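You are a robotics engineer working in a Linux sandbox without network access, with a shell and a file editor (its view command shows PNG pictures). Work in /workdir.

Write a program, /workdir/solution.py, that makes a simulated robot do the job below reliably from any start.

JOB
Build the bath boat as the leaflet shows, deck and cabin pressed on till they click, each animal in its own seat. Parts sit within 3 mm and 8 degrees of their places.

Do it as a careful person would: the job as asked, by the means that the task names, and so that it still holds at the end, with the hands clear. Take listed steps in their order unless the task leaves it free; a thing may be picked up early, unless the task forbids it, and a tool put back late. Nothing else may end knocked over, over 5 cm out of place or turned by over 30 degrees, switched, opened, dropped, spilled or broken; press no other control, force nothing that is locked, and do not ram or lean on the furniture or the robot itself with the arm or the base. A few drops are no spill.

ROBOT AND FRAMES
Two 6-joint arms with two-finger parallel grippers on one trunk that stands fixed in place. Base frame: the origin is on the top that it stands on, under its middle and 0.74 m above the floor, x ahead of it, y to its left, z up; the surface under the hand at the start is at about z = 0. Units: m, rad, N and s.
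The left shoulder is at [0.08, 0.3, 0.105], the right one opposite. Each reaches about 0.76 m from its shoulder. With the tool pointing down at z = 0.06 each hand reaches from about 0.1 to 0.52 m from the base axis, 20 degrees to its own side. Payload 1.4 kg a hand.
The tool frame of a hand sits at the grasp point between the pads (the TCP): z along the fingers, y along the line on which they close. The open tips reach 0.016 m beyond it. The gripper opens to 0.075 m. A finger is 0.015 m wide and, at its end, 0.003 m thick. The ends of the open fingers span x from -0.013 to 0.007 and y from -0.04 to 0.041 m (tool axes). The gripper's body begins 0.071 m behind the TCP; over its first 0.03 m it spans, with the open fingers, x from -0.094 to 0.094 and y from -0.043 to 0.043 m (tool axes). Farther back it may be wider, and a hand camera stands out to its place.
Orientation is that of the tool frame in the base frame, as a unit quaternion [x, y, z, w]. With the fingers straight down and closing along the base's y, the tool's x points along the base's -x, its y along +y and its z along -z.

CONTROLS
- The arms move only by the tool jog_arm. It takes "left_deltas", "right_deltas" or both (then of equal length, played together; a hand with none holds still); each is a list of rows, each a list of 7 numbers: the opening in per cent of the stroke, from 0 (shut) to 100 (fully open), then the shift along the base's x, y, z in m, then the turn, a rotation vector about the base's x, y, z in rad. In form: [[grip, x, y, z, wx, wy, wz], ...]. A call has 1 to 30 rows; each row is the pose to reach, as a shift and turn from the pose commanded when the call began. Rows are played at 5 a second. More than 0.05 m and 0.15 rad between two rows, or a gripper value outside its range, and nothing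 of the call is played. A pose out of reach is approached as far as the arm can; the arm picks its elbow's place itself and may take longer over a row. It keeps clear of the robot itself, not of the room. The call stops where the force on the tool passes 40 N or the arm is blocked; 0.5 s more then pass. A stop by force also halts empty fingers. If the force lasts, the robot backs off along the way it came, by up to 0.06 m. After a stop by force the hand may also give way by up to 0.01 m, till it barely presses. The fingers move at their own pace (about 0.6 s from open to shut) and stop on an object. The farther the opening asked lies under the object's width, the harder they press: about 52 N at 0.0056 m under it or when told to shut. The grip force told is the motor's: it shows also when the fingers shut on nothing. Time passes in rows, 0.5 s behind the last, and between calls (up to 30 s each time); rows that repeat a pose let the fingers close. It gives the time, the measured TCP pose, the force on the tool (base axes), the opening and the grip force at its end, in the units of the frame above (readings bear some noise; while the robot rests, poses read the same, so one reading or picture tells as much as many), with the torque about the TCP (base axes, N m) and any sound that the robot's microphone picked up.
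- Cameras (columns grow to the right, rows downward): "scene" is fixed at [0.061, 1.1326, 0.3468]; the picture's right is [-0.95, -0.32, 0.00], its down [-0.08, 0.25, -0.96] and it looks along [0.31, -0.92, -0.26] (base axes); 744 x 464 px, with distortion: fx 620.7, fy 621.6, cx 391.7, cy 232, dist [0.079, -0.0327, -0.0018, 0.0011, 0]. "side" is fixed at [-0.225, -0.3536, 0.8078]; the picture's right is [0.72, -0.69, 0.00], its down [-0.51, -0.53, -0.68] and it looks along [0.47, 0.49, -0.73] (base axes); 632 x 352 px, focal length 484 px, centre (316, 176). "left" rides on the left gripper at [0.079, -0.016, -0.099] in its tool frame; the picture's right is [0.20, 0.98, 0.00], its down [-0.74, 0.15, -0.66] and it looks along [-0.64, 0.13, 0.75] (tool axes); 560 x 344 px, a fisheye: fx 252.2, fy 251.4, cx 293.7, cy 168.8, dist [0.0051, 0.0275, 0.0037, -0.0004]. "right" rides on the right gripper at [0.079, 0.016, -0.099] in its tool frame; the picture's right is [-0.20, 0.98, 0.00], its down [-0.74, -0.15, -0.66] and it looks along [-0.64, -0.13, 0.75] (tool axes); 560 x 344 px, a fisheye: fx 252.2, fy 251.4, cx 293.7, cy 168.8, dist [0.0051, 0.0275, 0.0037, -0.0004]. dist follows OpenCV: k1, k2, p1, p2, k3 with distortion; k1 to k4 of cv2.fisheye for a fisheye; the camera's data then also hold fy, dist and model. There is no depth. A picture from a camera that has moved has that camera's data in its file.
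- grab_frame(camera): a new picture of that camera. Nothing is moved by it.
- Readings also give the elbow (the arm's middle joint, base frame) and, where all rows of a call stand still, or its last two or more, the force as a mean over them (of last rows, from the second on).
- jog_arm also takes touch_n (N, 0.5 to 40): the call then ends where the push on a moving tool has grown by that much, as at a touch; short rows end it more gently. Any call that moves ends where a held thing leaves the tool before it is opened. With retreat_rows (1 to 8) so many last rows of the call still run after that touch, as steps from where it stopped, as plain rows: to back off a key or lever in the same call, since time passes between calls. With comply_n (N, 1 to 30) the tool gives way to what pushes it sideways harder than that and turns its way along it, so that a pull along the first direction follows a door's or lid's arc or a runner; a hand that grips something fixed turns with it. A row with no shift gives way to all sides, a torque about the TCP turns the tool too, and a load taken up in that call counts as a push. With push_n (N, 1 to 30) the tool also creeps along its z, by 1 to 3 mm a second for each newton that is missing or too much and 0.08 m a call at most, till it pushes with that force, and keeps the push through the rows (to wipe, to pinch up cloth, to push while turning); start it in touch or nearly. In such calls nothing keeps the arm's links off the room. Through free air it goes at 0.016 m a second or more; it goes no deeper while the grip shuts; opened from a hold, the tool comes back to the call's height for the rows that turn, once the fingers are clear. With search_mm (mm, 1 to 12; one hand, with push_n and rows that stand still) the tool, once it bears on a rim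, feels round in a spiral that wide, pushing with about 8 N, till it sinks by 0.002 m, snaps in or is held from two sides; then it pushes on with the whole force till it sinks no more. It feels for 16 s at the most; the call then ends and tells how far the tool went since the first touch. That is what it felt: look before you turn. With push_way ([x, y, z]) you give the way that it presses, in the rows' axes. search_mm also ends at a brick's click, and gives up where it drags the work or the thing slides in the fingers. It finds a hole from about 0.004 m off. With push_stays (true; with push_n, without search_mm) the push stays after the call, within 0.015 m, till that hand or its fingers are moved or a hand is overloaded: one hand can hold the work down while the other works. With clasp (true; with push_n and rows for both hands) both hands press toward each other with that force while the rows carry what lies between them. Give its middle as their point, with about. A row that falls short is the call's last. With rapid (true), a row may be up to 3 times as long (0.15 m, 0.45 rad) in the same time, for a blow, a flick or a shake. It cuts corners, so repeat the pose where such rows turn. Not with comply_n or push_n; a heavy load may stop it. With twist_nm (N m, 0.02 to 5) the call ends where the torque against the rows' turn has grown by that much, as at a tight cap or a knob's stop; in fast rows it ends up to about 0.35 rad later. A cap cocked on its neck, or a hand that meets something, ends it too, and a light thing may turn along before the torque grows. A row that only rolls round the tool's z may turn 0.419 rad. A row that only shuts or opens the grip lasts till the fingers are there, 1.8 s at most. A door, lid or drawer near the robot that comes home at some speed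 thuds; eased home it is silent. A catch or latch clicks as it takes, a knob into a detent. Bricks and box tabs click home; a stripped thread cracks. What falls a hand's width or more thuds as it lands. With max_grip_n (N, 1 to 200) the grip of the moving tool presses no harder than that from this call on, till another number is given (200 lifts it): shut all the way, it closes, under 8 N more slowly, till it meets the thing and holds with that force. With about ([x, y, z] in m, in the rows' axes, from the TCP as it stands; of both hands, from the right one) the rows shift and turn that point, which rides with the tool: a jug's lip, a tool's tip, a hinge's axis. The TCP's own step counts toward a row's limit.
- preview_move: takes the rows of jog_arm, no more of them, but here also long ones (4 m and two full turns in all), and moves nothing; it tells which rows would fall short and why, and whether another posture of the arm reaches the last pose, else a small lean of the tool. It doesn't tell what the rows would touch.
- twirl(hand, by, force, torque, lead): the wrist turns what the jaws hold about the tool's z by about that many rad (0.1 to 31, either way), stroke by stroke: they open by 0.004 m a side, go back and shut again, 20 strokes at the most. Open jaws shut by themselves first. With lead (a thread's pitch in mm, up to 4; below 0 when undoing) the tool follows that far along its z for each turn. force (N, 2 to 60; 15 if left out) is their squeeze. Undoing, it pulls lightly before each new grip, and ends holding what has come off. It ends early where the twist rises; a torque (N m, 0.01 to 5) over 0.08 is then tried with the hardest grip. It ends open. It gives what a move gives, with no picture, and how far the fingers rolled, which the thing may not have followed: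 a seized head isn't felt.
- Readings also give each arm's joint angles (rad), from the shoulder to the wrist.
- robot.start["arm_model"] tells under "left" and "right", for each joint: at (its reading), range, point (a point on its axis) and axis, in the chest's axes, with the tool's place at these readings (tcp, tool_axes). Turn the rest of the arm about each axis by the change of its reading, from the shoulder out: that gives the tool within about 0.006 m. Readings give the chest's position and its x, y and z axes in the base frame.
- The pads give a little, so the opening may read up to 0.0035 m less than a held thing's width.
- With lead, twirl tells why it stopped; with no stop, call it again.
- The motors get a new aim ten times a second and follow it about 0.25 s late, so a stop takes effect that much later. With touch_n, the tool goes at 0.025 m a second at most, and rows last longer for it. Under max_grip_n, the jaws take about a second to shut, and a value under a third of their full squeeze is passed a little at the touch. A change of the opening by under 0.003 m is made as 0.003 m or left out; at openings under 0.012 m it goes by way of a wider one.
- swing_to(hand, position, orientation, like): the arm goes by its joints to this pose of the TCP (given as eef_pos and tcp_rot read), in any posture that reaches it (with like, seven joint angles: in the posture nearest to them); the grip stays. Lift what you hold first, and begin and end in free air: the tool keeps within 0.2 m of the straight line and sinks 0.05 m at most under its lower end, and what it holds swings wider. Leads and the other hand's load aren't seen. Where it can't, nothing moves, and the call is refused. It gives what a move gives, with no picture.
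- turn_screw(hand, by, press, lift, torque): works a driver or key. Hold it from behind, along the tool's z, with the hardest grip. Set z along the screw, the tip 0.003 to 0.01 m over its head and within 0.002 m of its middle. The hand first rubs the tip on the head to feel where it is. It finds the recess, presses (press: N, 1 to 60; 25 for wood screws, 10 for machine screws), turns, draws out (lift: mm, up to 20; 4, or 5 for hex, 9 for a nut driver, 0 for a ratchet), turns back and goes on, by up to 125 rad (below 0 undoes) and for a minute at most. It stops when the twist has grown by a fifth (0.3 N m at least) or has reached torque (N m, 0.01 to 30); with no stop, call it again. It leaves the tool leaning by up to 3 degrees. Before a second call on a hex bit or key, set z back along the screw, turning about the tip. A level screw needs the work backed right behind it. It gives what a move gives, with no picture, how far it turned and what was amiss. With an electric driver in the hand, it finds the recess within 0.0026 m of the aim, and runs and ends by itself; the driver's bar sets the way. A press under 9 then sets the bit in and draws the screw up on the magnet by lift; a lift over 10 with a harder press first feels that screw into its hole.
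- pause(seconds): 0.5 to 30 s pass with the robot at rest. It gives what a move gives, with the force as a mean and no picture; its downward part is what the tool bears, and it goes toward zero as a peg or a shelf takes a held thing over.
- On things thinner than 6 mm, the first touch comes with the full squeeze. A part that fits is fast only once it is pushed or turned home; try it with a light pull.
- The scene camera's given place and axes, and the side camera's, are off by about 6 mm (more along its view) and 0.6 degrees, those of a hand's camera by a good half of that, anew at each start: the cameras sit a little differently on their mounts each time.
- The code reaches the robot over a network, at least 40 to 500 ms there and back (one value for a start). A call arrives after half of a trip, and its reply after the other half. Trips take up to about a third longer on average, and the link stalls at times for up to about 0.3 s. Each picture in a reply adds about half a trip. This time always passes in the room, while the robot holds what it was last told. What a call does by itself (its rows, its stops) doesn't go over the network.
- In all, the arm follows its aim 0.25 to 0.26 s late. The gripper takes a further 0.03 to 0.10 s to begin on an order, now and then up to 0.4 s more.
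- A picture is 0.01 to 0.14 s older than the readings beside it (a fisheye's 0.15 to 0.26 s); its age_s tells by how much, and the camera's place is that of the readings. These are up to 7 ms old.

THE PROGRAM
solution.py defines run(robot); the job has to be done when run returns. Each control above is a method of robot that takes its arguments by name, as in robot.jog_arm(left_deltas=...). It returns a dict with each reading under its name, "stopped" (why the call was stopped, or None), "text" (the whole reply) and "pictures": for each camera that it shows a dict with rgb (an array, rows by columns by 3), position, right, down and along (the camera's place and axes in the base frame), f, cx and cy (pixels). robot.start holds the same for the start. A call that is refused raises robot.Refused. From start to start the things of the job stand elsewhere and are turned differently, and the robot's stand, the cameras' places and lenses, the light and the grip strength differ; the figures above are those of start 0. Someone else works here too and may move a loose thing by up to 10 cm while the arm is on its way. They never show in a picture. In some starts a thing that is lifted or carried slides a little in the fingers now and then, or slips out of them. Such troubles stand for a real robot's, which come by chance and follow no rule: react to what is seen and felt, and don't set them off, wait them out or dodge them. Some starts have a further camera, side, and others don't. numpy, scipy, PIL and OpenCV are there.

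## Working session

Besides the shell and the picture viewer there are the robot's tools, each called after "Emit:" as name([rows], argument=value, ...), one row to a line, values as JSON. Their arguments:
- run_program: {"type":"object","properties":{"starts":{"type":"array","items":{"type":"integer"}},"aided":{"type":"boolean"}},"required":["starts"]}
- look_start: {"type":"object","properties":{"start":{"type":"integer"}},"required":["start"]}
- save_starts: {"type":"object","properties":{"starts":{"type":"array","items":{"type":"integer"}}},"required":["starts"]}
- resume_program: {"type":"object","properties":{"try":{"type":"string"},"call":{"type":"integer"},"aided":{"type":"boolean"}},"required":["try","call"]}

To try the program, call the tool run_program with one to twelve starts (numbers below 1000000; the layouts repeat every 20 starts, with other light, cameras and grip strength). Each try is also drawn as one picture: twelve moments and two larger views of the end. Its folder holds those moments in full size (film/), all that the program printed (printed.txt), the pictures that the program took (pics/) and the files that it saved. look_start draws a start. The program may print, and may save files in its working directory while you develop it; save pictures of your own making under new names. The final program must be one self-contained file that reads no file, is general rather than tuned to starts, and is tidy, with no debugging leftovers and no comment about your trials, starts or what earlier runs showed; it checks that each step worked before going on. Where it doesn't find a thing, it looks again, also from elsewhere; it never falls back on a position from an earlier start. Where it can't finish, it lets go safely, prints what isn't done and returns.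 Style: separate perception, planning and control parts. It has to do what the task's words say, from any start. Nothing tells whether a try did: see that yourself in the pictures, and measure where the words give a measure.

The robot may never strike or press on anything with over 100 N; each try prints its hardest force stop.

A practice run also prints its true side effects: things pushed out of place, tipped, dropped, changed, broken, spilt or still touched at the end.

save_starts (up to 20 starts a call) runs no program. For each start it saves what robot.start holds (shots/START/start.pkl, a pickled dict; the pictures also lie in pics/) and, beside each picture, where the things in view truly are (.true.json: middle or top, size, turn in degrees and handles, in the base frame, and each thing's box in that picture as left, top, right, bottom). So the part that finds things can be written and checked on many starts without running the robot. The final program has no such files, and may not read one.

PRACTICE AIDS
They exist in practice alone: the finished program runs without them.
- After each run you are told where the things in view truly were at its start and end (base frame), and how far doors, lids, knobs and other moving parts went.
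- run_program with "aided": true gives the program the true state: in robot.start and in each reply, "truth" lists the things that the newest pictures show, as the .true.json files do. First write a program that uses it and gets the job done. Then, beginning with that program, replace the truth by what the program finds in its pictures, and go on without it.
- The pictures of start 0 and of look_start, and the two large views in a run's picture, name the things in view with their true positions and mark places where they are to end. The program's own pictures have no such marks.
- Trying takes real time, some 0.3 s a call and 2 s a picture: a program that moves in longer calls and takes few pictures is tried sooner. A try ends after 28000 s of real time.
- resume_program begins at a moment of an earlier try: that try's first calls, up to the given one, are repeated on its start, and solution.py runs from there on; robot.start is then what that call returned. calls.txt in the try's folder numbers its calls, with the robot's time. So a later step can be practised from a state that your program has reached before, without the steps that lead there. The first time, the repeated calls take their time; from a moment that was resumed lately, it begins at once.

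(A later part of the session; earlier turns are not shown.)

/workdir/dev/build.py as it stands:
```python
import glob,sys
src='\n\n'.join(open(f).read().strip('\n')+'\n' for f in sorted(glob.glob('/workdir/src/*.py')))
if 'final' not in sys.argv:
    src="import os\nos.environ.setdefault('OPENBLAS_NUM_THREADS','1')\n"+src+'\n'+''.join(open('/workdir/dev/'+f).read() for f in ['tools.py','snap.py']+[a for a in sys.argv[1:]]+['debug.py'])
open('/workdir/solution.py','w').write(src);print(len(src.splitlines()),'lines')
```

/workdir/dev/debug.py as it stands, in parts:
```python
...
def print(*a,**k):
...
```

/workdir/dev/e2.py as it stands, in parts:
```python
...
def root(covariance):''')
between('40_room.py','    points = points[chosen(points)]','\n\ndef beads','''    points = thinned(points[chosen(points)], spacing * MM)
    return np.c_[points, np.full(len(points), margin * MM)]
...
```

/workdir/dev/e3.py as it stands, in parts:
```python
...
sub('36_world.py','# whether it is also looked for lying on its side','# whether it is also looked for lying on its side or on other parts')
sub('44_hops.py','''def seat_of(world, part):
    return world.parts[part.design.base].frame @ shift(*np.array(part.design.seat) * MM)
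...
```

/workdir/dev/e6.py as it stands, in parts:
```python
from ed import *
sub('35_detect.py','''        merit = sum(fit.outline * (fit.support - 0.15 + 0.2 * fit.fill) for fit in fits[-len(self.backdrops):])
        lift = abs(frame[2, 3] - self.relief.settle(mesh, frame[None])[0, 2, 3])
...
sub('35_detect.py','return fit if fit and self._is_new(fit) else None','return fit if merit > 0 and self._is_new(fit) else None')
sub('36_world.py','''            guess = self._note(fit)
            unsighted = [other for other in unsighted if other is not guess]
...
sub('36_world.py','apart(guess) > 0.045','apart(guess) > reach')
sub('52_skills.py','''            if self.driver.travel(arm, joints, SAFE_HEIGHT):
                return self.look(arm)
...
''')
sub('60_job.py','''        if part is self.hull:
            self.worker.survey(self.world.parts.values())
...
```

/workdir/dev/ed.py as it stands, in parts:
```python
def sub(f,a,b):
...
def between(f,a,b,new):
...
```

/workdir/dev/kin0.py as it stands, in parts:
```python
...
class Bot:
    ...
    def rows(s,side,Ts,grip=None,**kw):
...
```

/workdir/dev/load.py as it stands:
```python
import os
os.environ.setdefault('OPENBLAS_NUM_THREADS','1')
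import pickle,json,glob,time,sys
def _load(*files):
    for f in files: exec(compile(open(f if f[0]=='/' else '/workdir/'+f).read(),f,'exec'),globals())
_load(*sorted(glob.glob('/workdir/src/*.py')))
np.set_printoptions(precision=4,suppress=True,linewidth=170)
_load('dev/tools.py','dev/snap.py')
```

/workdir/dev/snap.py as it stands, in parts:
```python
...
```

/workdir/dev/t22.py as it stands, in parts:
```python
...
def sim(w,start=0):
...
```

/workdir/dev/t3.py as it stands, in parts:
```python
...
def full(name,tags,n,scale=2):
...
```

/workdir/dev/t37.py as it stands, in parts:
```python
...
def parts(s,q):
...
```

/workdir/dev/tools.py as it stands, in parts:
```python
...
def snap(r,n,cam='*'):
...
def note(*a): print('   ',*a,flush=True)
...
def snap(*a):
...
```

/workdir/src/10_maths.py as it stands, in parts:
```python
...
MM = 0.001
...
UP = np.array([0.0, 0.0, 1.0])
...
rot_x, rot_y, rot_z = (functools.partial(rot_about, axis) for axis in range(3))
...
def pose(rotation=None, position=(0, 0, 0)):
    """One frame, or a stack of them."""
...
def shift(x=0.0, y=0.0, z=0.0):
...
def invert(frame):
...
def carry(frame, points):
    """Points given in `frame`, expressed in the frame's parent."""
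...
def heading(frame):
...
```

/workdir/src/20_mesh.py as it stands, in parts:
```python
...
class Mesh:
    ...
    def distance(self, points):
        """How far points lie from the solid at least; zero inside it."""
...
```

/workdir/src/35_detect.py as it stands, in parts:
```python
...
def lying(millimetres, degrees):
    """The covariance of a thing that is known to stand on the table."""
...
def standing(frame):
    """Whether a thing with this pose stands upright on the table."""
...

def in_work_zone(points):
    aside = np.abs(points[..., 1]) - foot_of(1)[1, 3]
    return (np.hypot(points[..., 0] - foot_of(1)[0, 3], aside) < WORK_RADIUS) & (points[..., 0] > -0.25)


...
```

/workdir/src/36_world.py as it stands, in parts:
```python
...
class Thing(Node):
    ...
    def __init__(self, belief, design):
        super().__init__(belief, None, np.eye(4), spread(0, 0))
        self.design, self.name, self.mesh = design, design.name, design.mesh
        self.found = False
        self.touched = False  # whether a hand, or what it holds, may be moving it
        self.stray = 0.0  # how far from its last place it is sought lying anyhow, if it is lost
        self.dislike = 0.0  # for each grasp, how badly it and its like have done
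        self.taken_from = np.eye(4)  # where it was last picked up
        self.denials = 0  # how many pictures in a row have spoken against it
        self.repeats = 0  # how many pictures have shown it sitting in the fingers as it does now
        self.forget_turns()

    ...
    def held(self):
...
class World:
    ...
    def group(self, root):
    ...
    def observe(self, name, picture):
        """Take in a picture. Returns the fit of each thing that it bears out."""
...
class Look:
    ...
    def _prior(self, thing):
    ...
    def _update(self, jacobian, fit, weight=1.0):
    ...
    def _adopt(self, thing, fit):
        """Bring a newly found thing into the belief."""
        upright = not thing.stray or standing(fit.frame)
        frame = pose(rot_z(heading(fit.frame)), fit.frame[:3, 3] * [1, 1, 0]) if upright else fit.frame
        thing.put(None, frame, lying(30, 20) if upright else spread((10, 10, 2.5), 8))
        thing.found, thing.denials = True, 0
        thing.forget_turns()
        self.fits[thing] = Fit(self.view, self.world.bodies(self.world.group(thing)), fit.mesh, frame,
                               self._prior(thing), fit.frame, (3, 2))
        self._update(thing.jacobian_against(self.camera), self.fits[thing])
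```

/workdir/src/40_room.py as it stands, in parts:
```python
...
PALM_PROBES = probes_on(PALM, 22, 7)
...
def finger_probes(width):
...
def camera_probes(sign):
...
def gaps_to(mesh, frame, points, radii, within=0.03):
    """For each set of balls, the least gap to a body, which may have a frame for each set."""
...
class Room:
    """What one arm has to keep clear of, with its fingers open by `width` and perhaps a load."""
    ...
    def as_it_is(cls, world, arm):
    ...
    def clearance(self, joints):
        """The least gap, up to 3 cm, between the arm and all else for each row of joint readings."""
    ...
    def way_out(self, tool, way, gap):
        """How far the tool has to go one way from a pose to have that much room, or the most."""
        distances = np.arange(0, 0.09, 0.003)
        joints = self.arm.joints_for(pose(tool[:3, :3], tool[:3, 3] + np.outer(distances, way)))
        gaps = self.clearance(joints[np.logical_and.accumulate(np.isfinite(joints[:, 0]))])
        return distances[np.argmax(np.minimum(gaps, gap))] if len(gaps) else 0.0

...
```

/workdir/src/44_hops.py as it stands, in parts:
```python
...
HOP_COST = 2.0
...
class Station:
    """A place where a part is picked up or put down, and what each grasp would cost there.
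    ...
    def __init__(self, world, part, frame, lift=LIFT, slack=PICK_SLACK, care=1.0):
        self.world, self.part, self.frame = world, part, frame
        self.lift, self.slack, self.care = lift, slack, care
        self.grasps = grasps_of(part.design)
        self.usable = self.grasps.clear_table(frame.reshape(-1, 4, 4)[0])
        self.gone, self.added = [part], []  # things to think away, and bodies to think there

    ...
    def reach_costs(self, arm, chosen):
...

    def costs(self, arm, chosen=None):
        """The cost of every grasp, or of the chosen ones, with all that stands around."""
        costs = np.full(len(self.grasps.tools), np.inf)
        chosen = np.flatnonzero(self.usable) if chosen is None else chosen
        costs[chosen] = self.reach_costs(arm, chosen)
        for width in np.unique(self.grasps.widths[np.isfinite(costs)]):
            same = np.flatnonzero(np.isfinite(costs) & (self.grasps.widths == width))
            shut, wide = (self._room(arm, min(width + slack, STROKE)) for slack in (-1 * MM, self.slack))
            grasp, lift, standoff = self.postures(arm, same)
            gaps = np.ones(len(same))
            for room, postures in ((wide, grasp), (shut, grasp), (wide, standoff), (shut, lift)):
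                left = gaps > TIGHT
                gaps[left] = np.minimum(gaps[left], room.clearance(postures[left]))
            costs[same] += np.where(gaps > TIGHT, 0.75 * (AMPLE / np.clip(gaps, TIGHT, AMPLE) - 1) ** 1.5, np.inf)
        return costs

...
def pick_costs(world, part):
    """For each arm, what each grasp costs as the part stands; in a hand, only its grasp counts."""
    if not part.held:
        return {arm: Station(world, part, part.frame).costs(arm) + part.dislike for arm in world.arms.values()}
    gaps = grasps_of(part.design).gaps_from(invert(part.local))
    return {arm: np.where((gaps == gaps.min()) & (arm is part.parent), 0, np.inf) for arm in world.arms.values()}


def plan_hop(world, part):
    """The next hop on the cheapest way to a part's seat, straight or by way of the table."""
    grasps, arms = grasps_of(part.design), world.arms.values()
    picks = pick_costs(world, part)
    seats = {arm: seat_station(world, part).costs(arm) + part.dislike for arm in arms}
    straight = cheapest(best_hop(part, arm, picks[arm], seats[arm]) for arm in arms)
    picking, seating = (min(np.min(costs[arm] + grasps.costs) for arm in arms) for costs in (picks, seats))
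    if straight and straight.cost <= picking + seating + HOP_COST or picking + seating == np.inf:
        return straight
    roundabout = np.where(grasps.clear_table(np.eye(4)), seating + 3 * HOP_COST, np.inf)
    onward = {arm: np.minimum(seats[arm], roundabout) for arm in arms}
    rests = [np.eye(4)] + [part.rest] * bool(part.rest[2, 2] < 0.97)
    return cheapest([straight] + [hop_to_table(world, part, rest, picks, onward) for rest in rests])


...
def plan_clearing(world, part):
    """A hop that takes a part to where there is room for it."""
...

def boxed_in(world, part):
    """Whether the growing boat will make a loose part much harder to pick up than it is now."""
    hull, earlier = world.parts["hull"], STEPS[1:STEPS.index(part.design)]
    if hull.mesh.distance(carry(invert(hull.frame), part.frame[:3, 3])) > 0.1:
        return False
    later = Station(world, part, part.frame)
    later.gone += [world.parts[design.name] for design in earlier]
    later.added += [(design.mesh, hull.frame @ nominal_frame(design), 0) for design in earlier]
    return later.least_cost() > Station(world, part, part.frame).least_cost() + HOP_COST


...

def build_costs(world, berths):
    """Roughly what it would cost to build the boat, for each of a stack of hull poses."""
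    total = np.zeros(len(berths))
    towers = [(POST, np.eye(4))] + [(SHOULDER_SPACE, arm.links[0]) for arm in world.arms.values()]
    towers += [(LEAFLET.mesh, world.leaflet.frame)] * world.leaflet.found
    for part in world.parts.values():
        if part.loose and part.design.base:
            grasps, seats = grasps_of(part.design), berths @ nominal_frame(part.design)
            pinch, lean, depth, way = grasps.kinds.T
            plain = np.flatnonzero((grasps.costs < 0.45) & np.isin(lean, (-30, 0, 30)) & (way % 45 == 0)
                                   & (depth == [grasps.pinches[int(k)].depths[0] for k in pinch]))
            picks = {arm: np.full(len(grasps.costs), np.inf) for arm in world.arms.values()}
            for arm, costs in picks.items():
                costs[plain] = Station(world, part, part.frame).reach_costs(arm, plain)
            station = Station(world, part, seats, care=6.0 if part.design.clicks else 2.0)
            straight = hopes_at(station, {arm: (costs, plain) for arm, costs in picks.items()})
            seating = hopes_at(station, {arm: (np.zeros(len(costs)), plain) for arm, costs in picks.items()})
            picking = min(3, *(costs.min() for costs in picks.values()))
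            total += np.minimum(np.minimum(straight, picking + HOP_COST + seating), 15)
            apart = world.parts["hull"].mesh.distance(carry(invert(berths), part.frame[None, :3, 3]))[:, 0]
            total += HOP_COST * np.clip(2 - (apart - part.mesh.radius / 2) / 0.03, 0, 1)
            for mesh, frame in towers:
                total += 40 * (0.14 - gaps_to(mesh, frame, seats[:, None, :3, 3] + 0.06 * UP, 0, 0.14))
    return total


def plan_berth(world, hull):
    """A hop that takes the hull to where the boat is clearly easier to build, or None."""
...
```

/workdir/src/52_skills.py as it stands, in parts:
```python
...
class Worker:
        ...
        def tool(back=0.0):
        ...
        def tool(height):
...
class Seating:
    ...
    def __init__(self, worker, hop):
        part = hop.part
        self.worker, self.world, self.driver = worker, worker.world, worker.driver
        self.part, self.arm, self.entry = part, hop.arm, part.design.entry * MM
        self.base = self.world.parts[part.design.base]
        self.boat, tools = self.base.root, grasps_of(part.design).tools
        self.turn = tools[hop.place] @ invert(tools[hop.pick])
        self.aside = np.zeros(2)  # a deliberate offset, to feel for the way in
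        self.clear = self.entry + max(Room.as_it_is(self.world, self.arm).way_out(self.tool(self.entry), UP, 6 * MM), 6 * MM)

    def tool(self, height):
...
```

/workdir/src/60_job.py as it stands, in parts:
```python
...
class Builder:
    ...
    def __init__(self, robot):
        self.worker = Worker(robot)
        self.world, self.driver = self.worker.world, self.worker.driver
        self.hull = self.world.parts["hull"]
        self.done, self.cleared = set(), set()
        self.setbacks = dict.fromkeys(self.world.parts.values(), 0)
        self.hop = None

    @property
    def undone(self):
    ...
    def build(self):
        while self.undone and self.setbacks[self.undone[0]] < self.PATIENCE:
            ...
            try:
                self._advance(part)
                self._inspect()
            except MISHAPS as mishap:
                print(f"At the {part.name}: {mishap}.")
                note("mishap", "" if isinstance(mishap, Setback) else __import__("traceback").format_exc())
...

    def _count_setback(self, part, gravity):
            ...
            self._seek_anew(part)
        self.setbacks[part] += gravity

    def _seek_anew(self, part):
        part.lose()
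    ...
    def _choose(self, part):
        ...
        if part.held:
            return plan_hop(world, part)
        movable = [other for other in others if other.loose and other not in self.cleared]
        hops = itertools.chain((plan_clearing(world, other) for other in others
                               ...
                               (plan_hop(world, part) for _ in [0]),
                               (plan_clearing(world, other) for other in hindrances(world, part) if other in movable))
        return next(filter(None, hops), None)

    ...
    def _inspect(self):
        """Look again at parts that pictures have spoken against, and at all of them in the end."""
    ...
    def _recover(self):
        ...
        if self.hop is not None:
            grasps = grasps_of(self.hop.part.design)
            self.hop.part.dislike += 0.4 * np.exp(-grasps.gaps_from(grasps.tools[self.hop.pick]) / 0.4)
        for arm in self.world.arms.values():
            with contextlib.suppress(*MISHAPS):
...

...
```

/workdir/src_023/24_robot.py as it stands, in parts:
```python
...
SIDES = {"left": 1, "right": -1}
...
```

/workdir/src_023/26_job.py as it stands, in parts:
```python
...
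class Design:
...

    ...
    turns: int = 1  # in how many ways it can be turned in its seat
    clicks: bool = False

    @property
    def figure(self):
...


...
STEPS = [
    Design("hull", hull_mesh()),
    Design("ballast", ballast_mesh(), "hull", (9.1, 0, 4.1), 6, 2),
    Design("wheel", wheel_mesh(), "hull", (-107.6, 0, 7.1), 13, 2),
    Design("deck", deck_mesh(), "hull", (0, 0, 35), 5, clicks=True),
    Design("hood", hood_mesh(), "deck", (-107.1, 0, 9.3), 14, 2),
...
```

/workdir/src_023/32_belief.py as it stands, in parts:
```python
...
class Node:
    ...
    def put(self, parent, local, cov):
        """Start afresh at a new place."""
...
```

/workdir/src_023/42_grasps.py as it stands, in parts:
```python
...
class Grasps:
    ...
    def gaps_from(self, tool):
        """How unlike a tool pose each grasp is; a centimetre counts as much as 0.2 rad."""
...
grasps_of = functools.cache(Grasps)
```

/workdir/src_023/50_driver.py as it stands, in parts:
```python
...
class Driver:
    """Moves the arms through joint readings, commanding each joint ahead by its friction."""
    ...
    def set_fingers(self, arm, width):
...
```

```bash
cd /workdir/dev; cat > e7.py <<'EOF'
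from ed import *
sub('52_skills.py','''        self.clear = self.entry + max(Room.as_it_is(self.world, self.arm).way_out(self.tool(self.entry), UP, 6 * MM), 6 * MM)
''','''        room = Room(self.world, self.arm, self.arm.width, (part.mesh, part.local), self.world.arms.values())
        self.clear = self.entry + np.clip(room.way_out(self.tool(self.entry), UP, 6 * MM), 6 * MM, None)
''')
sub('40_room.py','''        gaps = self.clearance(joints[np.logical_and.accumulate(np.isfinite(joints[:, 0]))])
''','''        gaps = self.clearance(joints[np.logical_and.accumulate(np.isfinite(joints[:, 0]))][:-spare or None])
''') if 0 else 0
sub('36_world.py','''        self.dislike = 0.0  # for each grasp, how badly it and its like have done
''','''        self.dislike = dict.fromkeys(SIDES, 0.0)  # for each arm and grasp, how badly it and its like have done
''')
sub('44_hops.py','''Station(world, part, part.frame).costs(arm) + part.dislike for arm in world.arms.values()}''','''Station(world, part, part.frame).costs(arm) + part.dislike[side] for side, arm in world.arms.items()}''')
sub('44_hops.py','''.costs(arm) + part.dislike for arm in arms}''','''.costs(arm) + part.dislike[arm.side] for arm in arms}''')
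sub('44_hops.py','''self.gone, self.added = [part], []''','''self.gone, self.added = world.group(part), []''')
sub('60_job.py','''            grasps = grasps_of(self.hop.part.design)
            self.hop.part.dislike += 0.4 * np.exp(-grasps.gaps_from(grasps.tools[self.hop.pick]) / 0.4)
''','''            hop, grasps = self.hop, grasps_of(self.hop.part.design)
            gaps = np.minimum(*(grasps.gaps_from(grasps.tools[k]) for k in (hop.pick, hop.place)))
            hop.part.dislike[hop.arm.side] += 0.1 + 0.4 * np.exp(-gaps / 0.4)
''')
sub('60_job.py','''        self.hop = None

''','''        self.hop, self.streak = None, 0  # the hop under way, and how many have failed in a row

''')
sub('60_job.py','''                self._inspect()
            except''','''                self._inspect()
                self.streak = 0
            except''')
sub('60_job.py','''        self.setbacks[part] += gravity
''','''        self.setbacks[part] += gravity
        self.streak += 1
''')
sub('60_job.py','''            return plan_hop(world, part)
        movable''','''            return self.streak < 3 and plan_hop(world, part) or plan_clearing(world, part)
        movable''')
sub('60_job.py','''if other in movable))
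''','''if other in movable),
                               (plan_berth(world, self.hull) for _ in [0] if not world.parts["deck"].seated))
''')
between('44_hops.py','def boxed_in','    later = Station','''def boxed_in(world, part):
    """Whether the growing boat will make a loose part much harder to pick up than it is now."""
    hull, earlier = world.parts["hull"], STEPS[1:STEPS.index(part.design)]
    near = 0.1 if Station(world, part, part.frame).bare_costs().min() < 0.6 else 0.25
    if hull.mesh.distance(carry(invert(hull.frame), part.frame[:3, 3])) > near:
        return False
''')
sub('44_hops.py','''    def costs(self, arm, chosen=None):''','''    def bare_costs(self):
        """The cost of every grasp for the better arm, were nothing in the way."""
        return np.min([self.reach_costs(arm, slice(None)) for arm in self.world.arms.values()], 0)

    def costs(self, arm, chosen=None):''')
sub('44_hops.py','''def build_costs(world, berths):''','''def obstruction(world, part, berths):
    """How much harder the hull makes it to pick up a part, for each of a stack of hull poses."""
    grasps, probes = grasps_of(part.design), np.r_[PALM_PROBES, camera_probes(0), finger_probes(0.04)[::8]]
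    costs = Station(world, part, part.frame).bare_costs() + grasps.costs
    order = np.argsort(costs)[:np.isfinite(costs).sum()]
    extra = np.full(len(berths), 15.0)
    for k in order[np.unique((np.linspace(0, 1, 25) ** 2 * len(order) * 0.99).astype(int))[:len(order)]]:
        points = carry(part.frame @ grasps.tools[k], probes[:, :3])
        low = points[:, 2] < max(0.06, points[:, 2].min() + 1 * MM)
        gaps = gaps_to(world.parts["hull"].mesh, berths, points[low], probes[low, 3])
        extra = np.minimum(extra, costs[k] - costs[order[0]] + np.interp(gaps, (3 * MM, 15 * MM), (15, 0)))
    return extra


def build_costs(world, berths):''')
sub('44_hops.py','''            total += np.minimum(np.minimum(straight, picking + HOP_COST + seating), 15)
''','''            total += np.minimum(np.minimum(straight, picking + HOP_COST + seating), 15)
            total += obstruction(world, part, berths)
''')
sub('26_job.py','''    clicks: bool = False
''','''    clicks: bool = False
    rolls: bool = False  # whether it is a wheel on an axle along its y
''')
sub('26_job.py','''(-107.6, 0, 7.1), 13, 2),''','''(-107.6, 0, 7.1), 13, 2, rolls=True),''')
sub('35_detect.py','''def in_work_zone(''','''def unrolled(mesh, frame):
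    """The pose of a wheel, turned about its axle until it is as upright as it can be."""
    turn = pose(rot_y(math.atan2(frame[2, 0], frame[2, 2])))
    return frame @ shift(*mesh.middle) @ turn @ shift(*-mesh.middle)


def in_work_zone(''')
between('36_world.py','        upright = not thing.stray or','        thing.put(None, frame, lying(30','''        seen = unrolled(thing.mesh, fit.frame) if thing.design.rolls else fit.frame
        upright = not thing.stray or standing(seen)
        frame = pose(rot_z(heading(seen)), seen[:3, 3] * [1, 1, 0]) if upright else seen
''')
sub('36_world.py','''self._prior(thing), fit.frame, (3, 2))
        self._update(thing.jacobian''','''self._prior(thing), seen, (3, 2))
        self._update(thing.jacobian''')
EOF
PYTHONPATH=. python3 e7.py; cat > t71.py <<'EOF'
from t22 import *
import load
w,cam,pic,truth=snap('024_start109',161);w.observe(cam,pic);p=w.parts['wheel'];print(unrolled(p.mesh,p.frame).round(3),p.mesh.middle)
load.note=print
for n in (21,141):
  w,cam,pic,truth=snap('024_start109',n);w.observe(cam,pic)
  for p in w.parts.values(): p.dislike=dict.fromkeys(SIDES,0.)
  t=time.time();print(sim(w,0 if n==21 else 2),time.time()-t)
EOF
python3 t71.py | cut -c1-400; grep -n "def heading" -A4 ../src/10_maths.py
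```

```text
[[ 0.167  0.985  0.032  0.706]
 [-0.986  0.167  0.005 -0.037]
 [ 0.    -0.033  0.999 -0.001]
 [ 0.     0.     0.     1.   ]] [0.     0.     0.0225]
berth 96.0 131 [41.4 43.9 44.5]
hul:l24/0.9(12s) bal:l17/3.9 whe:r12/5.8>l42/0.1 dec:r31/7.0>l52/0.5 hoo:r52/2.7>l52/0.5 cab:l48/0.1 roo:l10/6.5>l54/0.7 fun:l18/1.8 fun:l18/1.7 mas:l7/0.6 lif:l32/0.9 lio:l24/0.3 gir:r24/2.7>l24/0.3 fox:l24/2.0 76.98165893554688
berth 49.6 174 [34.4 39.5 41.1]
whe:[hull]l24/0.4>r12/5.5>l42/0.1 dec:l52/0.5 hoo:r52/2.5>l52/0.2 cab:l48/0.1 roo:l10/6.4>l54/0.7 fun:l18/1.8 fun:l18/1.8 mas:l7/0.6 lif:l32/0.9 lio:l24/0.3 gir:r24/2.8>l24/0.3 fox:l24/2.0 58.788020849227905
94:def heading(frame):
95-    return np.arctan2(frame[..., 1, 0], frame[..., 0, 0])
96-
97-
98-def turn_onto(a, b):
```

```bash
cd /workdir/dev; cat rel.py | head -12; grep -v "overrun\|rivals\|pick error" ../runs/024_start119/notes.txt | grep -A200 "== giraffe" | cut -c1-120 | grep -v "^    #" | head -90
```

```text
# rel.py RUN PART a b : true and believed pose of a part against its seat
from load import *
r,name=sys.argv[1:3];a,b=map(int,sys.argv[3:5])
for n in snaps(r):
    if a<=n<=b:
        w,cam,pic,truth=snap(r,n);p=w.parts[name];T=true_frames(truth or [])
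        if 'hull' not in T or name not in T: print(n,'-');continue
        h=T['hull'];e=invert(h@nominal_frame(p.design))@T[name];tu=p.design.turns or 1
        print(n,cam[0],'true [%.1f %.1f %.1f | %.0f]'%(*(e[:3,3]/MM),wrap(heading(e)*tu)/tu/DEG),'believed before',show6(seat_error(w,p)),'hull',(h[:3,3]/MM).round(),round(heading(h)/DEG),'held'*p.held)
    == giraffe giraffe r w24 tilt30 r0.54 c2.5
    width 0.0213 0.024100000000000003
    shift giraffe 27.8 0.5 0.54 [0.7 1.9 2.1 | 0.0 3.1 0.5]
    in hand [-2.8 -2.4 -0.1 | 1.2 -3.3 -0.7]
    hover [-0.3 0.6 3.8 | 0.0 -0.0 0.3] [0.3 0.2 0.3 | 0.4 0.5 1.5]
    enter [0.0 -0.2 -3.6 | 0.2 -0.2 -0.1] 1.83
    home [1.0 -0.1 0.3 | 0.4 -0.4 -0.2] 2.31 
    seated True [1.1 -0.5 -0.4 | -1.3 0.5 6.8]
    seated True [0.6 -0.4 -0.1 | -0.1 0.3 12.7]
    seated True [0.6 -0.8 -0.9 | 0.5 0.4 13.6]
    seated True [0.5 -0.4 0.9 | -0.2 0.2 11.7]
At the giraffe: the giraffe doesn't sit right.
    mishap 
    == giraffe giraffe r w24 tilt10 r0.34 c1.9
    width 0.0216 0.024100000000000003
    in hand [-1.0 -1.1 0.8 | 0.3 0.2 -1.1]
    hover [0.9 -0.7 4.1 | -0.1 -0.2 -0.1] [0.3 0.2 0.3 | 0.3 0.3 1.2]
    hover [-0.5 -0.5 2.1 | -0.4 0.2 -0.0] [0.3 0.2 0.3 | 0.3 0.3 1.2]
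    enter [0.2 -0.4 -5.2 | 0.0 -0.2 -0.1] 1.37
    home [0.8 -0.2 0.9 | 0.3 -0.5 -0.1] 2.46 
    seated True [0.4 -0.2 0.3 | -0.1 -0.4 1.7]
    seated True [0.0 -0.5 0.6 | 0.1 -0.1 18.1]
    seated True [-0.2 -0.8 -0.1 | -1.3 -0.0 17.4]
    seated True [-0.1 -1.2 -0.5 | 0.3 0.2 20.4]
At the giraffe: the giraffe doesn't sit right.
    mishap 
    == giraffe giraffe l w24 tilt20 r0.41 c2.4
    width 0.0216 0.024100000000000003
    in hand [0.2 -1.0 1.2 | 0.5 -1.0 2.2]
    hover [0.9 0.2 3.2 | -0.1 -0.2 0.1] [0.2 0.2 0.3 | 0.3 0.2 0.6]
    shift giraffe 12.8 0.58 0.59 [-1.3 1.6 0.2 | 1.4 1.2 -0.4]
    enter [-0.4 1.8 0.1 | 1.0 0.9 -0.3] 2.58
    shift giraffe 5.0 0.61 0.6 [1.2 -1.3 -0.2 | -1.3 -1.1 -0.0]
    hover [-0.3 -0.0 4.0 | -0.3 0.2 -0.2] [0.2 0.3 0.4 | 0.3 0.3 0.6]
    enter [0.3 1.0 0.2 | -0.4 -0.2 -0.1] 2.96
    hover [1.2 -0.9 3.9 | -0.2 -0.1 -0.1] [0.2 0.2 0.2 | 0.2 0.2 0.4]
    hover [0.5 0.9 3.3 | -0.2 0.0 0.3] [0.2 0.2 0.2 | 0.2 0.2 0.4]
    hover [1.4 0.6 4.1 | -0.2 -0.1 0.2] [0.2 0.2 0.2 | 0.2 0.2 0.4]
    hover [0.9 1.5 2.3 | -0.0 -0.2 0.1] [0.2 0.2 0.2 | 0.2 0.2 0.4]
    enter [1.6 0.3 0.5 | -0.5 -0.6 0.0] 2.5
    hover [1.3 2.5 3.4 | 0.2 -0.2 0.5] [0.2 0.2 0.2 | 0.2 0.2 0.4]
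    hover [1.9 1.2 4.0 | -0.1 -0.3 0.3] [0.2 0.2 0.2 | 0.2 0.2 0.4]
    hover [0.8 -0.2 4.3 | -0.1 -0.4 -0.0] [0.2 0.2 0.2 | 0.2 0.2 0.4]
    shift giraffe 6.7 0.59 0.59 [-1.1 1.3 0.3 | 1.0 0.9 -0.1]
    enter [0.2 -0.3 -0.5 | -0.4 -0.4 0.0] 2.58
    hover [0.3 0.5 3.2 | -0.1 0.0 0.2] [0.2 0.2 0.2 | 0.2 0.2 0.4]
    enter [1.1 0.4 -4.1 | -0.2 -0.1 0.1] 1.64
    home [1.5 0.2 0.8 | -0.2 -0.1 0.1] 2.0 
    seated True [0.2 0.6 1.1 | 0.3 0.4 1.7]
    seated True [0.4 0.4 1.1 | 0.2 0.5 2.8]
    == fox fox l w24 tilt20 r0.40 c2.3
    recovered hull [-0.5 0.3 0.8 | -0.6 -0.1 -0.4]
    width 0.0211 0.024100000000000003
    shift fox 14.4 0.37 0.4 [1.5 0.4 4.4 | -0.2 -4.5 -7.8]
    in hand [0.1 -0.2 -0.5 | 0.3 0.0 0.1]
    recovered hull [-1.9 -1.2 0.6 | 0.1 0.1 -0.3]
    shift fox 29.3 0.4 0.57 [1.0 0.9 2.4 | 7.8 2.2 -14.8]
    recovered fox [1.1 0.8 2.1 | 8.3 2.9 -16.5]
    hover [0.6 -0.4 5.7 | -0.4 0.0 -0.6] [0.4 0.3 0.3 | 0.5 0.6 1.1]
    enter [-0.1 0.3 -3.8 | -0.2 -0.2 -0.0] 1.92
    home [0.2 -1.0 1.1 | -0.3 -0.3 -0.2] 4.26 
    seated True [0.4 -0.1 0.5 | 1.3 0.6 -4.3]
    seated True [-0.8 0.3 1.2 | 0.6 1.7 -9.9]
    seated True [-0.6 -0.7 2.1 | 2.6 -0.0 -4.5]
    inspect hood 0 [0.1 0.0 -0.1 | -0.4 -0.7 0.0]
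    inspect roof 0 [-0.5 0.5 1.4 | 0.3 0.1 0.0]
    inspect aft funnel 0 [-0.2 -0.1 0.9 | -0.1 -0.1 0.0]
    inspect fore funnel 0 [-0.3 -0.2 1.2 | -0.4 -0.4 -0.0]
    inspect mast 0 [0.1 0.1 1.0 | -0.5 -0.1 1.4]
    inspect lifebuoy 0 [0.8 -0.2 0.7 | 1.1 -1.2 0.0]
    inspect lion 0 [0.5 -0.1 0.8 | 0.1 -0.4 1.1]
    inspect giraffe 0 [0.2 -0.4 0.9 | 0.1 -0.2 2.8]
    inspect fox 0 [-1.1 -0.9 1.0 | -0.8 2.3 -8.1]
The fox has left its seat.
    == fox fox r w24 tilt2 r0.31 c0.7
    width 0.023 0.023600000000000003
    in hand [1.0 -0.1 0.4 | -0.9 2.2 0.9]
    hover [1.1 -0.7 3.7 | -0.2 -0.2 0.2] [0.2 0.2 0.3 | 0.4 0.3 0.6]
    hover [-0.1 -1.6 2.4 | -0.2 -0.1 0.1] [0.2 0.2 0.3 | 0.4 0.3 0.6]
    hover [0.3 -1.4 3.3 | -0.2 -0.1 0.1] [0.2 0.2 0.3 | 0.4 0.3 0.6]
    hover [0.7 -1.0 2.9 | -0.2 -0.1 -0.1] [0.2 0.2 0.3 | 0.4 0.3 0.6]
    enter [0.2 -0.3 -4.6 | -0.1 -0.3 0.2] 1.33
    home [-0.4 0.1 0.3 | 0.0 -0.1 0.2] 3.41 
    seated True [-0.5 0.3 0.9 | 0.5 0.3 -0.1]
    seated True [-0.5 0.2 0.6 | 1.0 0.7 -1.6]
    inspect hood 0 [-0.1 0.7 0.3 | -0.2 -0.1 -0.1]
    inspect roof 0 [-0.2 0.6 1.2 | 0.0 0.3 -0.3]
    inspect aft funnel 0 [-0.5 -0.3 1.1 | -0.1 -0.4 0.0]
    inspect fore funnel 0 [-0.9 -0.1 1.4 | -0.1 -0.3 0.0]
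    inspect mast 0 [-0.3 0.1 1.2 | -0.1 -0.2 1.3]
```

```bash
cd /workdir/dev; cat > inject.py <<'EOF'
FAULT=dict(left=3,p=0.3,rng=np.random.default_rng(int(time.time())))
_follow0=Driver.follow
def _follow1(s,arm,rows):
    rng=FAULT['rng']
    if arm.held and sys._getframe(1).f_code.co_name=='travel' and len(rows)>3 and FAULT['left']>0 and rng.random()<FAULT['p']:
        FAULT['left']-=1;k=rng.integers(1,len(rows)+1)
        _follow0(s,arm,rows[:k]);note('INJECT',arm.held.name,(arm.held.frame[:3,3]/MM).round())
        s.set_fingers(arm,arm.grip+0.014);s.set_fingers(arm,0)
    _follow0(s,arm,rows)
Driver.follow=_follow1
EOF
sed -i '1s/^/import sys\n/' inject.py; python3 build.py inject.py; head -8 tools.py
```

```text
3420 lines
TRUE_NAME={'hull':'boat hull','ballast':'ballast weight','wheel':'paddle wheel','deck':'boat deck','hood':'wheel hood','cabin':'boat cabin','roof':'cabin roof','aft funnel':'boat funnel','fore funnel':'boat funnel','mast':'flag mast','lifebuoy':'toy lifebuoy','lion':'toy lion','giraffe':'toy giraffe','fox':'toy fox','leaflet':'boat leaflet'}
TRUE_OFF={'mast':-8.5,'lion':1,'fox':4,'giraffe':3}
def true_frame(name,t):
    R=rot_z(np.radians(t['yaw']+(90 if name=='leaflet' else 0)))
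    return pose(R,np.array([*t['centre'][:2],t['centre'][2]-t['size'][2]/2])-R[:,0]*TRUE_OFF.get(name,0)*MM)
def true_frames(things):
    out={};things=list(things)
    for n,tn in TRUE_NAME.items():
```

Emit:
run_program(starts=[129,120,121,122,123,125], aided=true)

```text
start 129: the program ran to its end; ended at 1785 s after 751 calls; force stops 0; side effects: none; picture: runs/025_start129/film.png
truly, at the start (base frame, m): boat hull middle [0.49, -0.066, 0.02], turned -180.0 degrees; ballast weight middle [0.143, -0.241, 0.008], turned -133.0 degrees; paddle wheel middle [0.695, -0.039, 0.022], turned 100.0 degrees; wheel hood middle [0.26, -0.183, 0.008], turned -90.0 degrees; cabin roof middle [0.729, 0.129, 0.012], turned -20.0 degrees; boat funnel middle [0.424, -0.194, 0.017], turned 170.0 degrees; boat funnel middle [0.346, -0.207, 0.017], turned 43.0 degrees; flag mast middle [0.43, 0.085, 0.034], turned 118.0 degrees; toy lifebuoy middle [0.525, 0.023, 0.005], turned 24.0 degrees; toy lion middle [0.375, 0.132, 0.026], turned 147.0 degrees; toy giraffe middle [0.006, -0.136, 0.035], turned 111.0 degrees; toy fox middle [0.217, 0.1, 0.027], turned 58.0 degrees; boat deck middle [0.682, -0.19, 0.013], turned 179.0 degrees; boat cabin middle [0.263, -0.018, 0.017], turned -158.0 degrees; boat leaflet middle [0.453, -0.363, 0.133], turned -179.0 degrees
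truly, at the end (base frame, m): boat hull middle [0.307, 0.193, 0.02], turned -167.0 degrees; ballast weight middle [0.296, 0.191, 0.013], turned 13.0 degrees; paddle wheel middle [0.411, 0.218, 0.03], turned -167.0 degrees; wheel hood middle [0.411, 0.218, 0.053], turned 13.0 degrees; cabin roof middle [0.344, 0.202, 0.085], turned 13.0 degrees; boat funnel middle [0.366, 0.207, 0.102], turned -132.0 degrees; boat funnel middle [0.323, 0.196, 0.102], turned 88.0 degrees; flag mast middle [0.352, 0.203, 0.119], turned -168.0 degrees; toy lifebuoy middle [0.203, 0.169, 0.05], turned 43.0 degrees; toy lion middle [0.245, 0.179, 0.071], turned -167.0 degrees; toy giraffe middle [0.288, 0.167, 0.08], turned -164.0 degrees; toy fox middle [0.278, 0.209, 0.072], turned -167.0 degrees; boat deck middle [0.307, 0.194, 0.048], turned -167.0 degrees; boat cabin middle [0.344, 0.202, 0.062], turned -167.0 degrees; boat leaflet middle [0.453, -0.363, 0.133], turned -179.0 degrees
The boat is built.
cpu 308.648158817 calls 751

start 120: the program ran to its end; ended at 858 s after 391 calls; force stops 0; side effects: none; picture: runs/025_start120/film.png
truly, at the start (base frame, m): boat hull middle [0.333, 0.373, 0.02], turned 91.0 degrees; ballast weight middle [0.497, 0.14, 0.008], turned 137.0 degrees; paddle wheel middle [0.303, 0.645, 0.022], turned -134.0 degrees; wheel hood middle [0.299, -0.211, 0.008], turned 70.0 degrees; cabin roof middle [0.13, 0.501, 0.012], turned -113.0 degrees; boat funnel middle [0.415, 0.322, 0.017], turned -146.0 degrees; boat funnel middle [0.244, 0.216, 0.017], turned 137.0 degrees; flag mast middle [0.14, 0.248, 0.034], turned 21.0 degrees; toy lifebuoy middle [0.445, 0.228, 0.005], turned 14.0 degrees; toy lion middle [0.367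, 0.022, 0.026], turned 24.0 degrees; toy giraffe middle [0.371, 0.17, 0.035], turned -10.0 degrees; toy fox middle [0.434, -0.014, 0.027], turned 153.0 degrees; boat deck middle [0.476, 0.501, 0.013], turned -92.0 degrees; boat cabin middle [0.462, -0.08, 0.017], turned 89.0 degrees; boat leaflet middle [0.66, 0.348, 0.133], turned -90.0 degrees
truly, at the end (base frame, m): boat hull middle [0.197, 0.025, 0.02], turned 91.0 degrees; ballast weight middle [0.197, 0.036, 0.012], turned 91.0 degrees; paddle wheel middle [0.199, -0.082, 0.03], turned 91.0 degrees; wheel hood middle [0.198, -0.082, 0.053], turned 91.0 degrees; cabin roof middle [0.198, -0.013, 0.085], turned 91.0 degrees; boat funnel middle [0.199, -0.035, 0.102], turned 145.0 degrees; boat funnel middle [0.198, 0.009, 0.102], turned 89.0 degrees; flag mast middle [0.3, 0.319, 0.007], turned -18.0 degrees; toy lifebuoy middle [0.445, 0.228, 0.005], turned 14.0 degrees; toy lion middle [0.367, 0.022, 0.026], turned 24.0 degrees; toy giraffe middle [0.371, 0.17, 0.035], turned -10.0 degrees; toy fox middle [0.434, -0.014, 0.027], turned 153.0 degrees; boat deck middle [0.197, 0.025, 0.048], turned 91.0 degrees; boat cabin middle [0.198, -0.013, 0.062], turned 91.0 degrees
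Not done: mast, lifebuoy, lion, giraffe, fox
cpu 160.994137509 calls 391

start 121: the program ran to its end; ended at 1072 s after 523 calls; force stops 0; side effects: none; picture: runs/025_start121/film.png
truly, at the start (base frame, m): boat hull middle [0.331, -0.112, 0.02], turned -45.0 degrees; ballast weight middle [0.529, -0.089, 0.008], turned -106.0 degrees; paddle wheel middle [0.109, -0.049, 0.022], turned -33.0 degrees; wheel hood middle [0.506, -0.292, 0.008], turned 61.0 degrees; cabin roof middle [0.124, -0.171, 0.012], turned 108.0 degrees; boat funnel middle [0.701, -0.123, 0.017], turned -94.0 degrees; boat funnel middle [0.536, -0.205, 0.017], turned 84.0 degrees; flag mast middle [0.243, -0.144, 0.034], turned -120.0 degrees; toy lifebuoy middle [0.194, -0.229, 0.005], turned 129.0 degrees; toy lion middle [0.613, -0.288, 0.026], turned -46.0 degrees; toy giraffe middle [0.428, -0.094, 0.035], turned 112.0 degrees; toy fox middle [0.299, -0.282, 0.027], turned -2.0 degrees; boat deck middle [0.278, 0.119, 0.013], turned -44.0 degrees; boat cabin middle [0.484, -0.434, 0.017], turned -104.0 degrees; boat leaflet middle [0.559, 0.094, 0.133], turned -46.0 degrees
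truly, at the end (base frame, m): boat hull middle [0.363, -0.117, 0.02], turned 77.0 degrees; ballast weight middle [0.365, -0.106, 0.012], turned -103.0 degrees; paddle wheel middle [0.339, -0.221, 0.03], turned 77.0 degrees; wheel hood middle [0.339, -0.222, 0.053], turned 77.0 degrees; cabin roof middle [0.355, -0.154, 0.085], turned 77.0 degrees; boat funnel middle [0.36, -0.133, 0.102], turned -97.0 degrees; boat funnel middle [0.35, -0.176, 0.102], turned 101.0 degrees; flag mast middle [0.181, -0.132, 0.007], turned -93.0 degrees; toy lifebuoy middle [0.248, 0.072, 0.005], turned -151.0 degrees; toy lion middle [0.613, -0.288, 0.026], turned -46.0 degrees; toy giraffe middle [0.496, -0.079, 0.012], turned -19.0 degrees; toy fox middle [0.299, -0.282, 0.027], turned -2.0 degrees; boat deck middle [0.362, -0.118, 0.048], turned 77.0 degrees; boat cabin middle [0.354, -0.155, 0.062], turned 77.0 degrees
Not done: mast, lifebuoy, lion, giraffe, fox
cpu 231.096408608 calls 523

start 122: the program ran to its end; ended at 1112 s after 457 calls; force stops 0; side effects: none; picture: runs/025_start122/film.png
truly, at the start (base frame, m): boat hull middle [0.404, 0.106, 0.02], turned -137.0 degrees; ballast weight middle [0.405, -0.226, 0.008], turned 57.0 degrees; paddle wheel middle [0.553, 0.272, 0.022], turned -70.0 degrees; wheel hood middle [0.167, -0.088, 0.008], turned -40.0 degrees; cabin roof middle [0.336, 0.412, 0.012], turned 22.0 degrees; boat funnel middle [0.263, 0.24, 0.017], turned -4.0 degrees; boat funnel middle [0.33, -0.263, 0.017], turned -159.0 degrees; flag mast middle [0.344, 0.196, 0.034], turned -164.0 degrees; toy lifebuoy middle [0.383, 0.34, 0.005], turned 139.0 degrees; toy lion middle [0.166, 0.098, 0.026], turned -119.0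 degrees; toy giraffe middle [0.207, -0.004, 0.035], turned 135.0 degrees; toy fox middle [0.186, 0.155, 0.027], turned 176.0 degrees; boat deck middle [0.627, 0.15, 0.013], turned -134.0 degrees; boat cabin middle [0.438, -0.062, 0.017], turned 83.0 degrees; boat leaflet middle [0.658, -0.078, 0.133], turned -133.0 degrees
truly, at the end (base frame, m): boat hull middle [0.348, -0.02, 0.02], turned 75.0 degrees; ballast weight middle [0.35, -0.01, 0.012], turned 75.0 degrees; paddle wheel middle [0.32, -0.124, 0.03], turned -105.0 degrees; wheel hood middle [0.321, -0.125, 0.053], turned -104.0 degrees; cabin roof middle [0.338, -0.057, 0.085], turned -105.0 degrees; boat funnel middle [0.344, -0.035, 0.102], turned -50.0 degrees; boat funnel middle [0.332, -0.078, 0.102], turned -128.0 degrees; flag mast middle [0.402, 0.039, 0.047], turned 154.0 degrees; toy lifebuoy middle [0.383, 0.34, 0.005], turned 139.0 degrees; toy lion middle [0.166, 0.098, 0.026], turned -119.0 degrees; toy giraffe middle [0.207, -0.004, 0.035], turned 135.0 degrees; toy fox middle [0.186, 0.155, 0.027], turned 176.0 degrees; boat deck middle [0.348, -0.021, 0.048], turned 75.0 degrees; boat cabin middle [0.338, -0.058, 0.062], turned 75.0 degrees
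Not done: mast, lifebuoy, lion, giraffe, fox
cpu 190.025882301 calls 457

start 123: the program ran to its end; ended at 2065 s after 692 calls; force stops 0; side effects: boat roof is still touched; picture: runs/025_start123/film.png
truly, at the start (base frame, m): boat hull middle [0.394, 0.159, 0.02], turned -135.0 degrees; ballast weight middle [0.337, -0.009, 0.008], turned 22.0 degrees; paddle wheel middle [0.412, 0.343, 0.022], turned 143.0 degrees; wheel hood middle [0.216, -0.045, 0.008], turned 22.0 degrees; cabin roof middle [0.303, 0.27, 0.012], turned 108.0 degrees; boat funnel middle [0.464, 0.008, 0.017], turned -88.0 degrees; boat funnel middle [0.421, 0.031, 0.017], turned 15.0 degrees; flag mast middle [0.217, 0.111, 0.034], turned -112.0 degrees; toy lifebuoy middle [0.589, 0.392, 0.005], turned -26.0 degrees; toy lion middle [0.029, -0.161, 0.026], turned -112.0 degrees; toy giraffe middle [0.288, -0.158, 0.035], turned -113.0 degrees; toy fox middle [0.23, 0.232, 0.027], turned -176.0 degrees; boat deck middle [0.613, 0.209, 0.013], turned -135.0 degrees; boat cabin middle [0.125, 0.1, 0.017], turned 1.0 degrees; boat leaflet middle [0.601, -0.033, 0.133], turned -135.0 degrees
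truly, at the end (base frame, m): boat hull middle [0.397, 0.159, 0.02], turned -135.0 degrees; ballast weight middle [0.389, 0.151, 0.012], turned 44.0 degrees; paddle wheel middle [0.473, 0.234, 0.03], turned 45.0 degrees; wheel hood middle [0.473, 0.234, 0.053], turned 45.0 degrees; cabin roof middle [-0.085, 0.7, 0.095], turned -174.0 degrees; boat funnel middle [0.471, 0.117, 0.017], turned -73.0 degrees; boat funnel middle [0.42, 0.028, 0.017], turned 14.0 degrees; flag mast middle [0.217, 0.111, 0.034], turned -112.0 degrees; toy lifebuoy middle [0.589, 0.392, 0.005], turned -26.0 degrees; toy lion middle [0.029, -0.161, 0.026], turned -112.0 degrees; toy giraffe middle [0.288, -0.158, 0.035], turned -113.0 degrees; toy fox middle [0.23, 0.232, 0.027], turned -176.0 degrees; boat deck middle [0.397, 0.159, 0.048], turned -135.0 degrees; boat cabin middle [0.424, 0.186, 0.062], turned 45.0 degrees
Not done: aft funnel, fore funnel, mast, lifebuoy, lion, giraffe, fox
cpu 790.715647606 calls 692

start 125: the program ran to its end; ended at 634 s after 323 calls; force stops 0; side effects: none; picture: runs/025_start125/film.png
truly, at the start (base frame, m): boat hull middle [0.259, 0.146, 0.02], turned -43.0 degrees; ballast weight middle [0.303, -0.117, 0.008], turned -96.0 degrees; paddle wheel middle [0.267, 0.489, 0.022], turned -116.0 degrees; wheel hood middle [0.173, -0.188, 0.008], turned -44.0 degrees; cabin roof middle [0.505, 0.173, 0.012], turned 121.0 degrees; boat funnel middle [0.389, 0.238, 0.017], turned 62.0 degrees; boat funnel middle [0.226, 0.036, 0.017], turned -17.0 degrees; flag mast middle [0.034, -0.143, 0.034], turned 25.0 degrees; toy lifebuoy middle [0.348, 0.204, 0.005], turned 97.0 degrees; toy lion middle [0.41, 0.187,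 0.026], turned 104.0 degrees; toy giraffe middle [0.47, 0.078, 0.035], turned 178.0 degrees; toy fox middle [0.086, -0.024, 0.027], turned 84.0 degrees; boat deck middle [0.589, 0.36, 0.013], turned -16.0 degrees; boat cabin middle [0.174, -0.05, 0.017], turned 11.0 degrees; boat leaflet middle [0.616, -0.026, 0.133], turned -132.0 degrees
truly, at the end (base frame, m): boat hull middle [0.328, 0.349, 0.02], turned -120.0 degrees; ballast weight middle [0.323, 0.34, 0.012], turned 60.0 degrees; paddle wheel middle [0.381, 0.442, 0.03], turned -120.0 degrees; wheel hood middle [0.381, 0.443, 0.053], turned 62.0 degrees; cabin roof middle [0.347, 0.382, 0.085], turned -120.0 degrees; boat funnel middle [0.428, 0.249, 0.009], turned 84.0 degrees; boat funnel middle [0.226, 0.036, 0.017], turned -17.0 degrees; flag mast middle [0.034, -0.143, 0.034], turned 25.0 degrees; toy lifebuoy middle [0.32, 0.05, 0.005], turned 30.0 degrees; toy lion middle [0.17, 0.123, 0.026], turned 30.0 degrees; toy giraffe middle [0.47, 0.078, 0.035], turned 178.0 degrees; toy fox middle [0.086, -0.024, 0.027], turned 84.0 degrees; boat deck middle [0.329, 0.35, 0.048], turned -119.0 degrees; boat cabin middle [0.347, 0.383, 0.062], turned 60.0 degrees
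Not done: aft funnel, fore funnel, mast, lifebuoy, lion, giraffe, fox
cpu 146.487112223 calls 323
```

```bash
cd /workdir/dev; for r in 129 120 121 122 123 125; do echo "--- $r"; grep "INJECT\|^At the\|^The\|NEW\|LOST" ../runs/025_start$r/notes.txt | sed 's/^ *#\([0-9]*\).*\(NEW.*\|LOST.*\)$/#\1 \2/' | awk '/INJECT/{f=1} f' | tr '\n' ';' | sed 's/  */ /g' | cut -c1-1300; echo; done
```

```text
--- 129
 INJECT ballast [271. 60. 115.];At the ballast: the ballast has slipped out.;#121 NEW ballast; INJECT deck [193. -32. 69.];At the deck: the deck has slipped out.;#247 NEW deck; INJECT hood [374. 48. 153.];At the hood: the hood has slipped out.;#298 NEW hood;At the giraffe: the right arm fell short.;At the giraffe: the right arm finds no way.;At the giraffe: the right arm finds no way.;At the giraffe: the giraffe has slipped out.;#596 NEW giraffe;At the giraffe: the giraffe doesn't sit right.;The boat is built.;

--- 120
 INJECT cabin [196. -18. 78.];At the cabin: the cabin has slipped out.;#174 NEW cabin; INJECT fore funnel [258. 193. 55.];At the fore funnel: the fore funnel has slipped out.;#275 NEW fore funnel; INJECT mast [183. 256. 72.];At the mast: the mast has slipped out.;#323 NEW mast;At the mast: no grasp is in reach.;At the mast: the mast lies otherwise than planned for.;#380 NEW mast;At the mast: no grasp is in reach.;At the mast: no grasp is in reach.;

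--- 121
 INJECT hull [ 314. -130. 117.];At the hull: the hull has slipped out.;#42 LOST giraffe;#45 LOST mast;#47 NEW mast,hull;#55 NEW giraffe;At the fore funnel: the fore funnel isn't seen where it was.;At the mast: the mast lies otherwise than planned for.;At the mast: no grasp is in reach.;At the mast: no grasp is in reach.;#512 NEW mast;At the mast: no grasp is in reach.;At the mast: no grasp is in reach.;

--- 122
 INJECT hull [336. 32. 50.];At the hull: the hull has slipped out.;#29 LOST cabin;#33 NEW hull;#116 NEW cabin; INJECT mast [372. 5. 151.];At the mast: the mast has slipped out.;#426 NEW mast;At the mast: no grasp is in reach.;At the mast: no grasp is in reach.;#443 NEW mast;At the mast: no grasp is in reach.;At the mast: no grasp is in reach.;

--- 123
 INJECT wheel [426. 262. 76.];At the wheel: the wheel has slipped out.;#69 NEW wheel;At the deck: a pose is out of reach.; INJECT roof [320. 255. 48.];At the roof: the roof has slipped out.;#227 NEW roof;#292 LOST aft funnel,fore funnel;At the aft funnel: the aft funnel isn't seen where it was.;#305 NEW aft funnel;#315 NEW fore funnel;#319 LOST fore funnel;#321 LOST aft funnel;At the aft funnel: the aft funnel isn't seen where it was.;#336 NEW aft funnel;#354 NEW fore funnel;#358 LOST aft funnel,fore funnel;At the aft funnel: the aft funnel isn't seen where it was.;#380 NEW aft funnel;#382 LOST giraffe;#384 LOST aft funnel;#397 NEW aft funnel;#405 NEW fore funnel;#432 LOST aft funnel;At the aft funnel: the aft funnel isn't seen where it was.;#436 LOST fore funnel;#451 NEW giraffe;#453 NEW aft funnel;#464 NEW fore funnel;#467 LOST aft funnel,fore funnel;At the aft funnel: the aft funnel isn't seen where it was.;#475 LOST hull;#478 LOST giraffe;#480 NEW aft funnel;#483 NEW fore funnel;#497 LOST mast;#501 NEW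 giraffe;#544 LOST aft funnel;#567 NEW aft funnel;#570 LOST fore funnel;#572 LOST aft funnel;At the aft funnel: the aft funnel isn't seen where it was.;#584 NEW aft funnel;#596 NEW fore funnel;#600 LOST aft funnel,fore funnel;At the aft funnel: the aft funnel isn't seen where it

--- 125
 INJECT cabin [361. 394. 74.];At the cabin: the cabin has slipped out.;#165 NEW cabin; INJECT aft funnel [408. 256. 35.];At the aft funnel: the aft funnel has slipped out.;#243 NEW aft funnel; INJECT lifebuoy [364. 156. 26.];At the aft funnel: the lifebuoy has slipped out.;#283 NEW lifebuoy;At the aft funnel: no grasp is in reach.;#312 NEW aft funnel;At the aft funnel: no grasp is in reach.;At the aft funnel: no grasp is in reach.;
```

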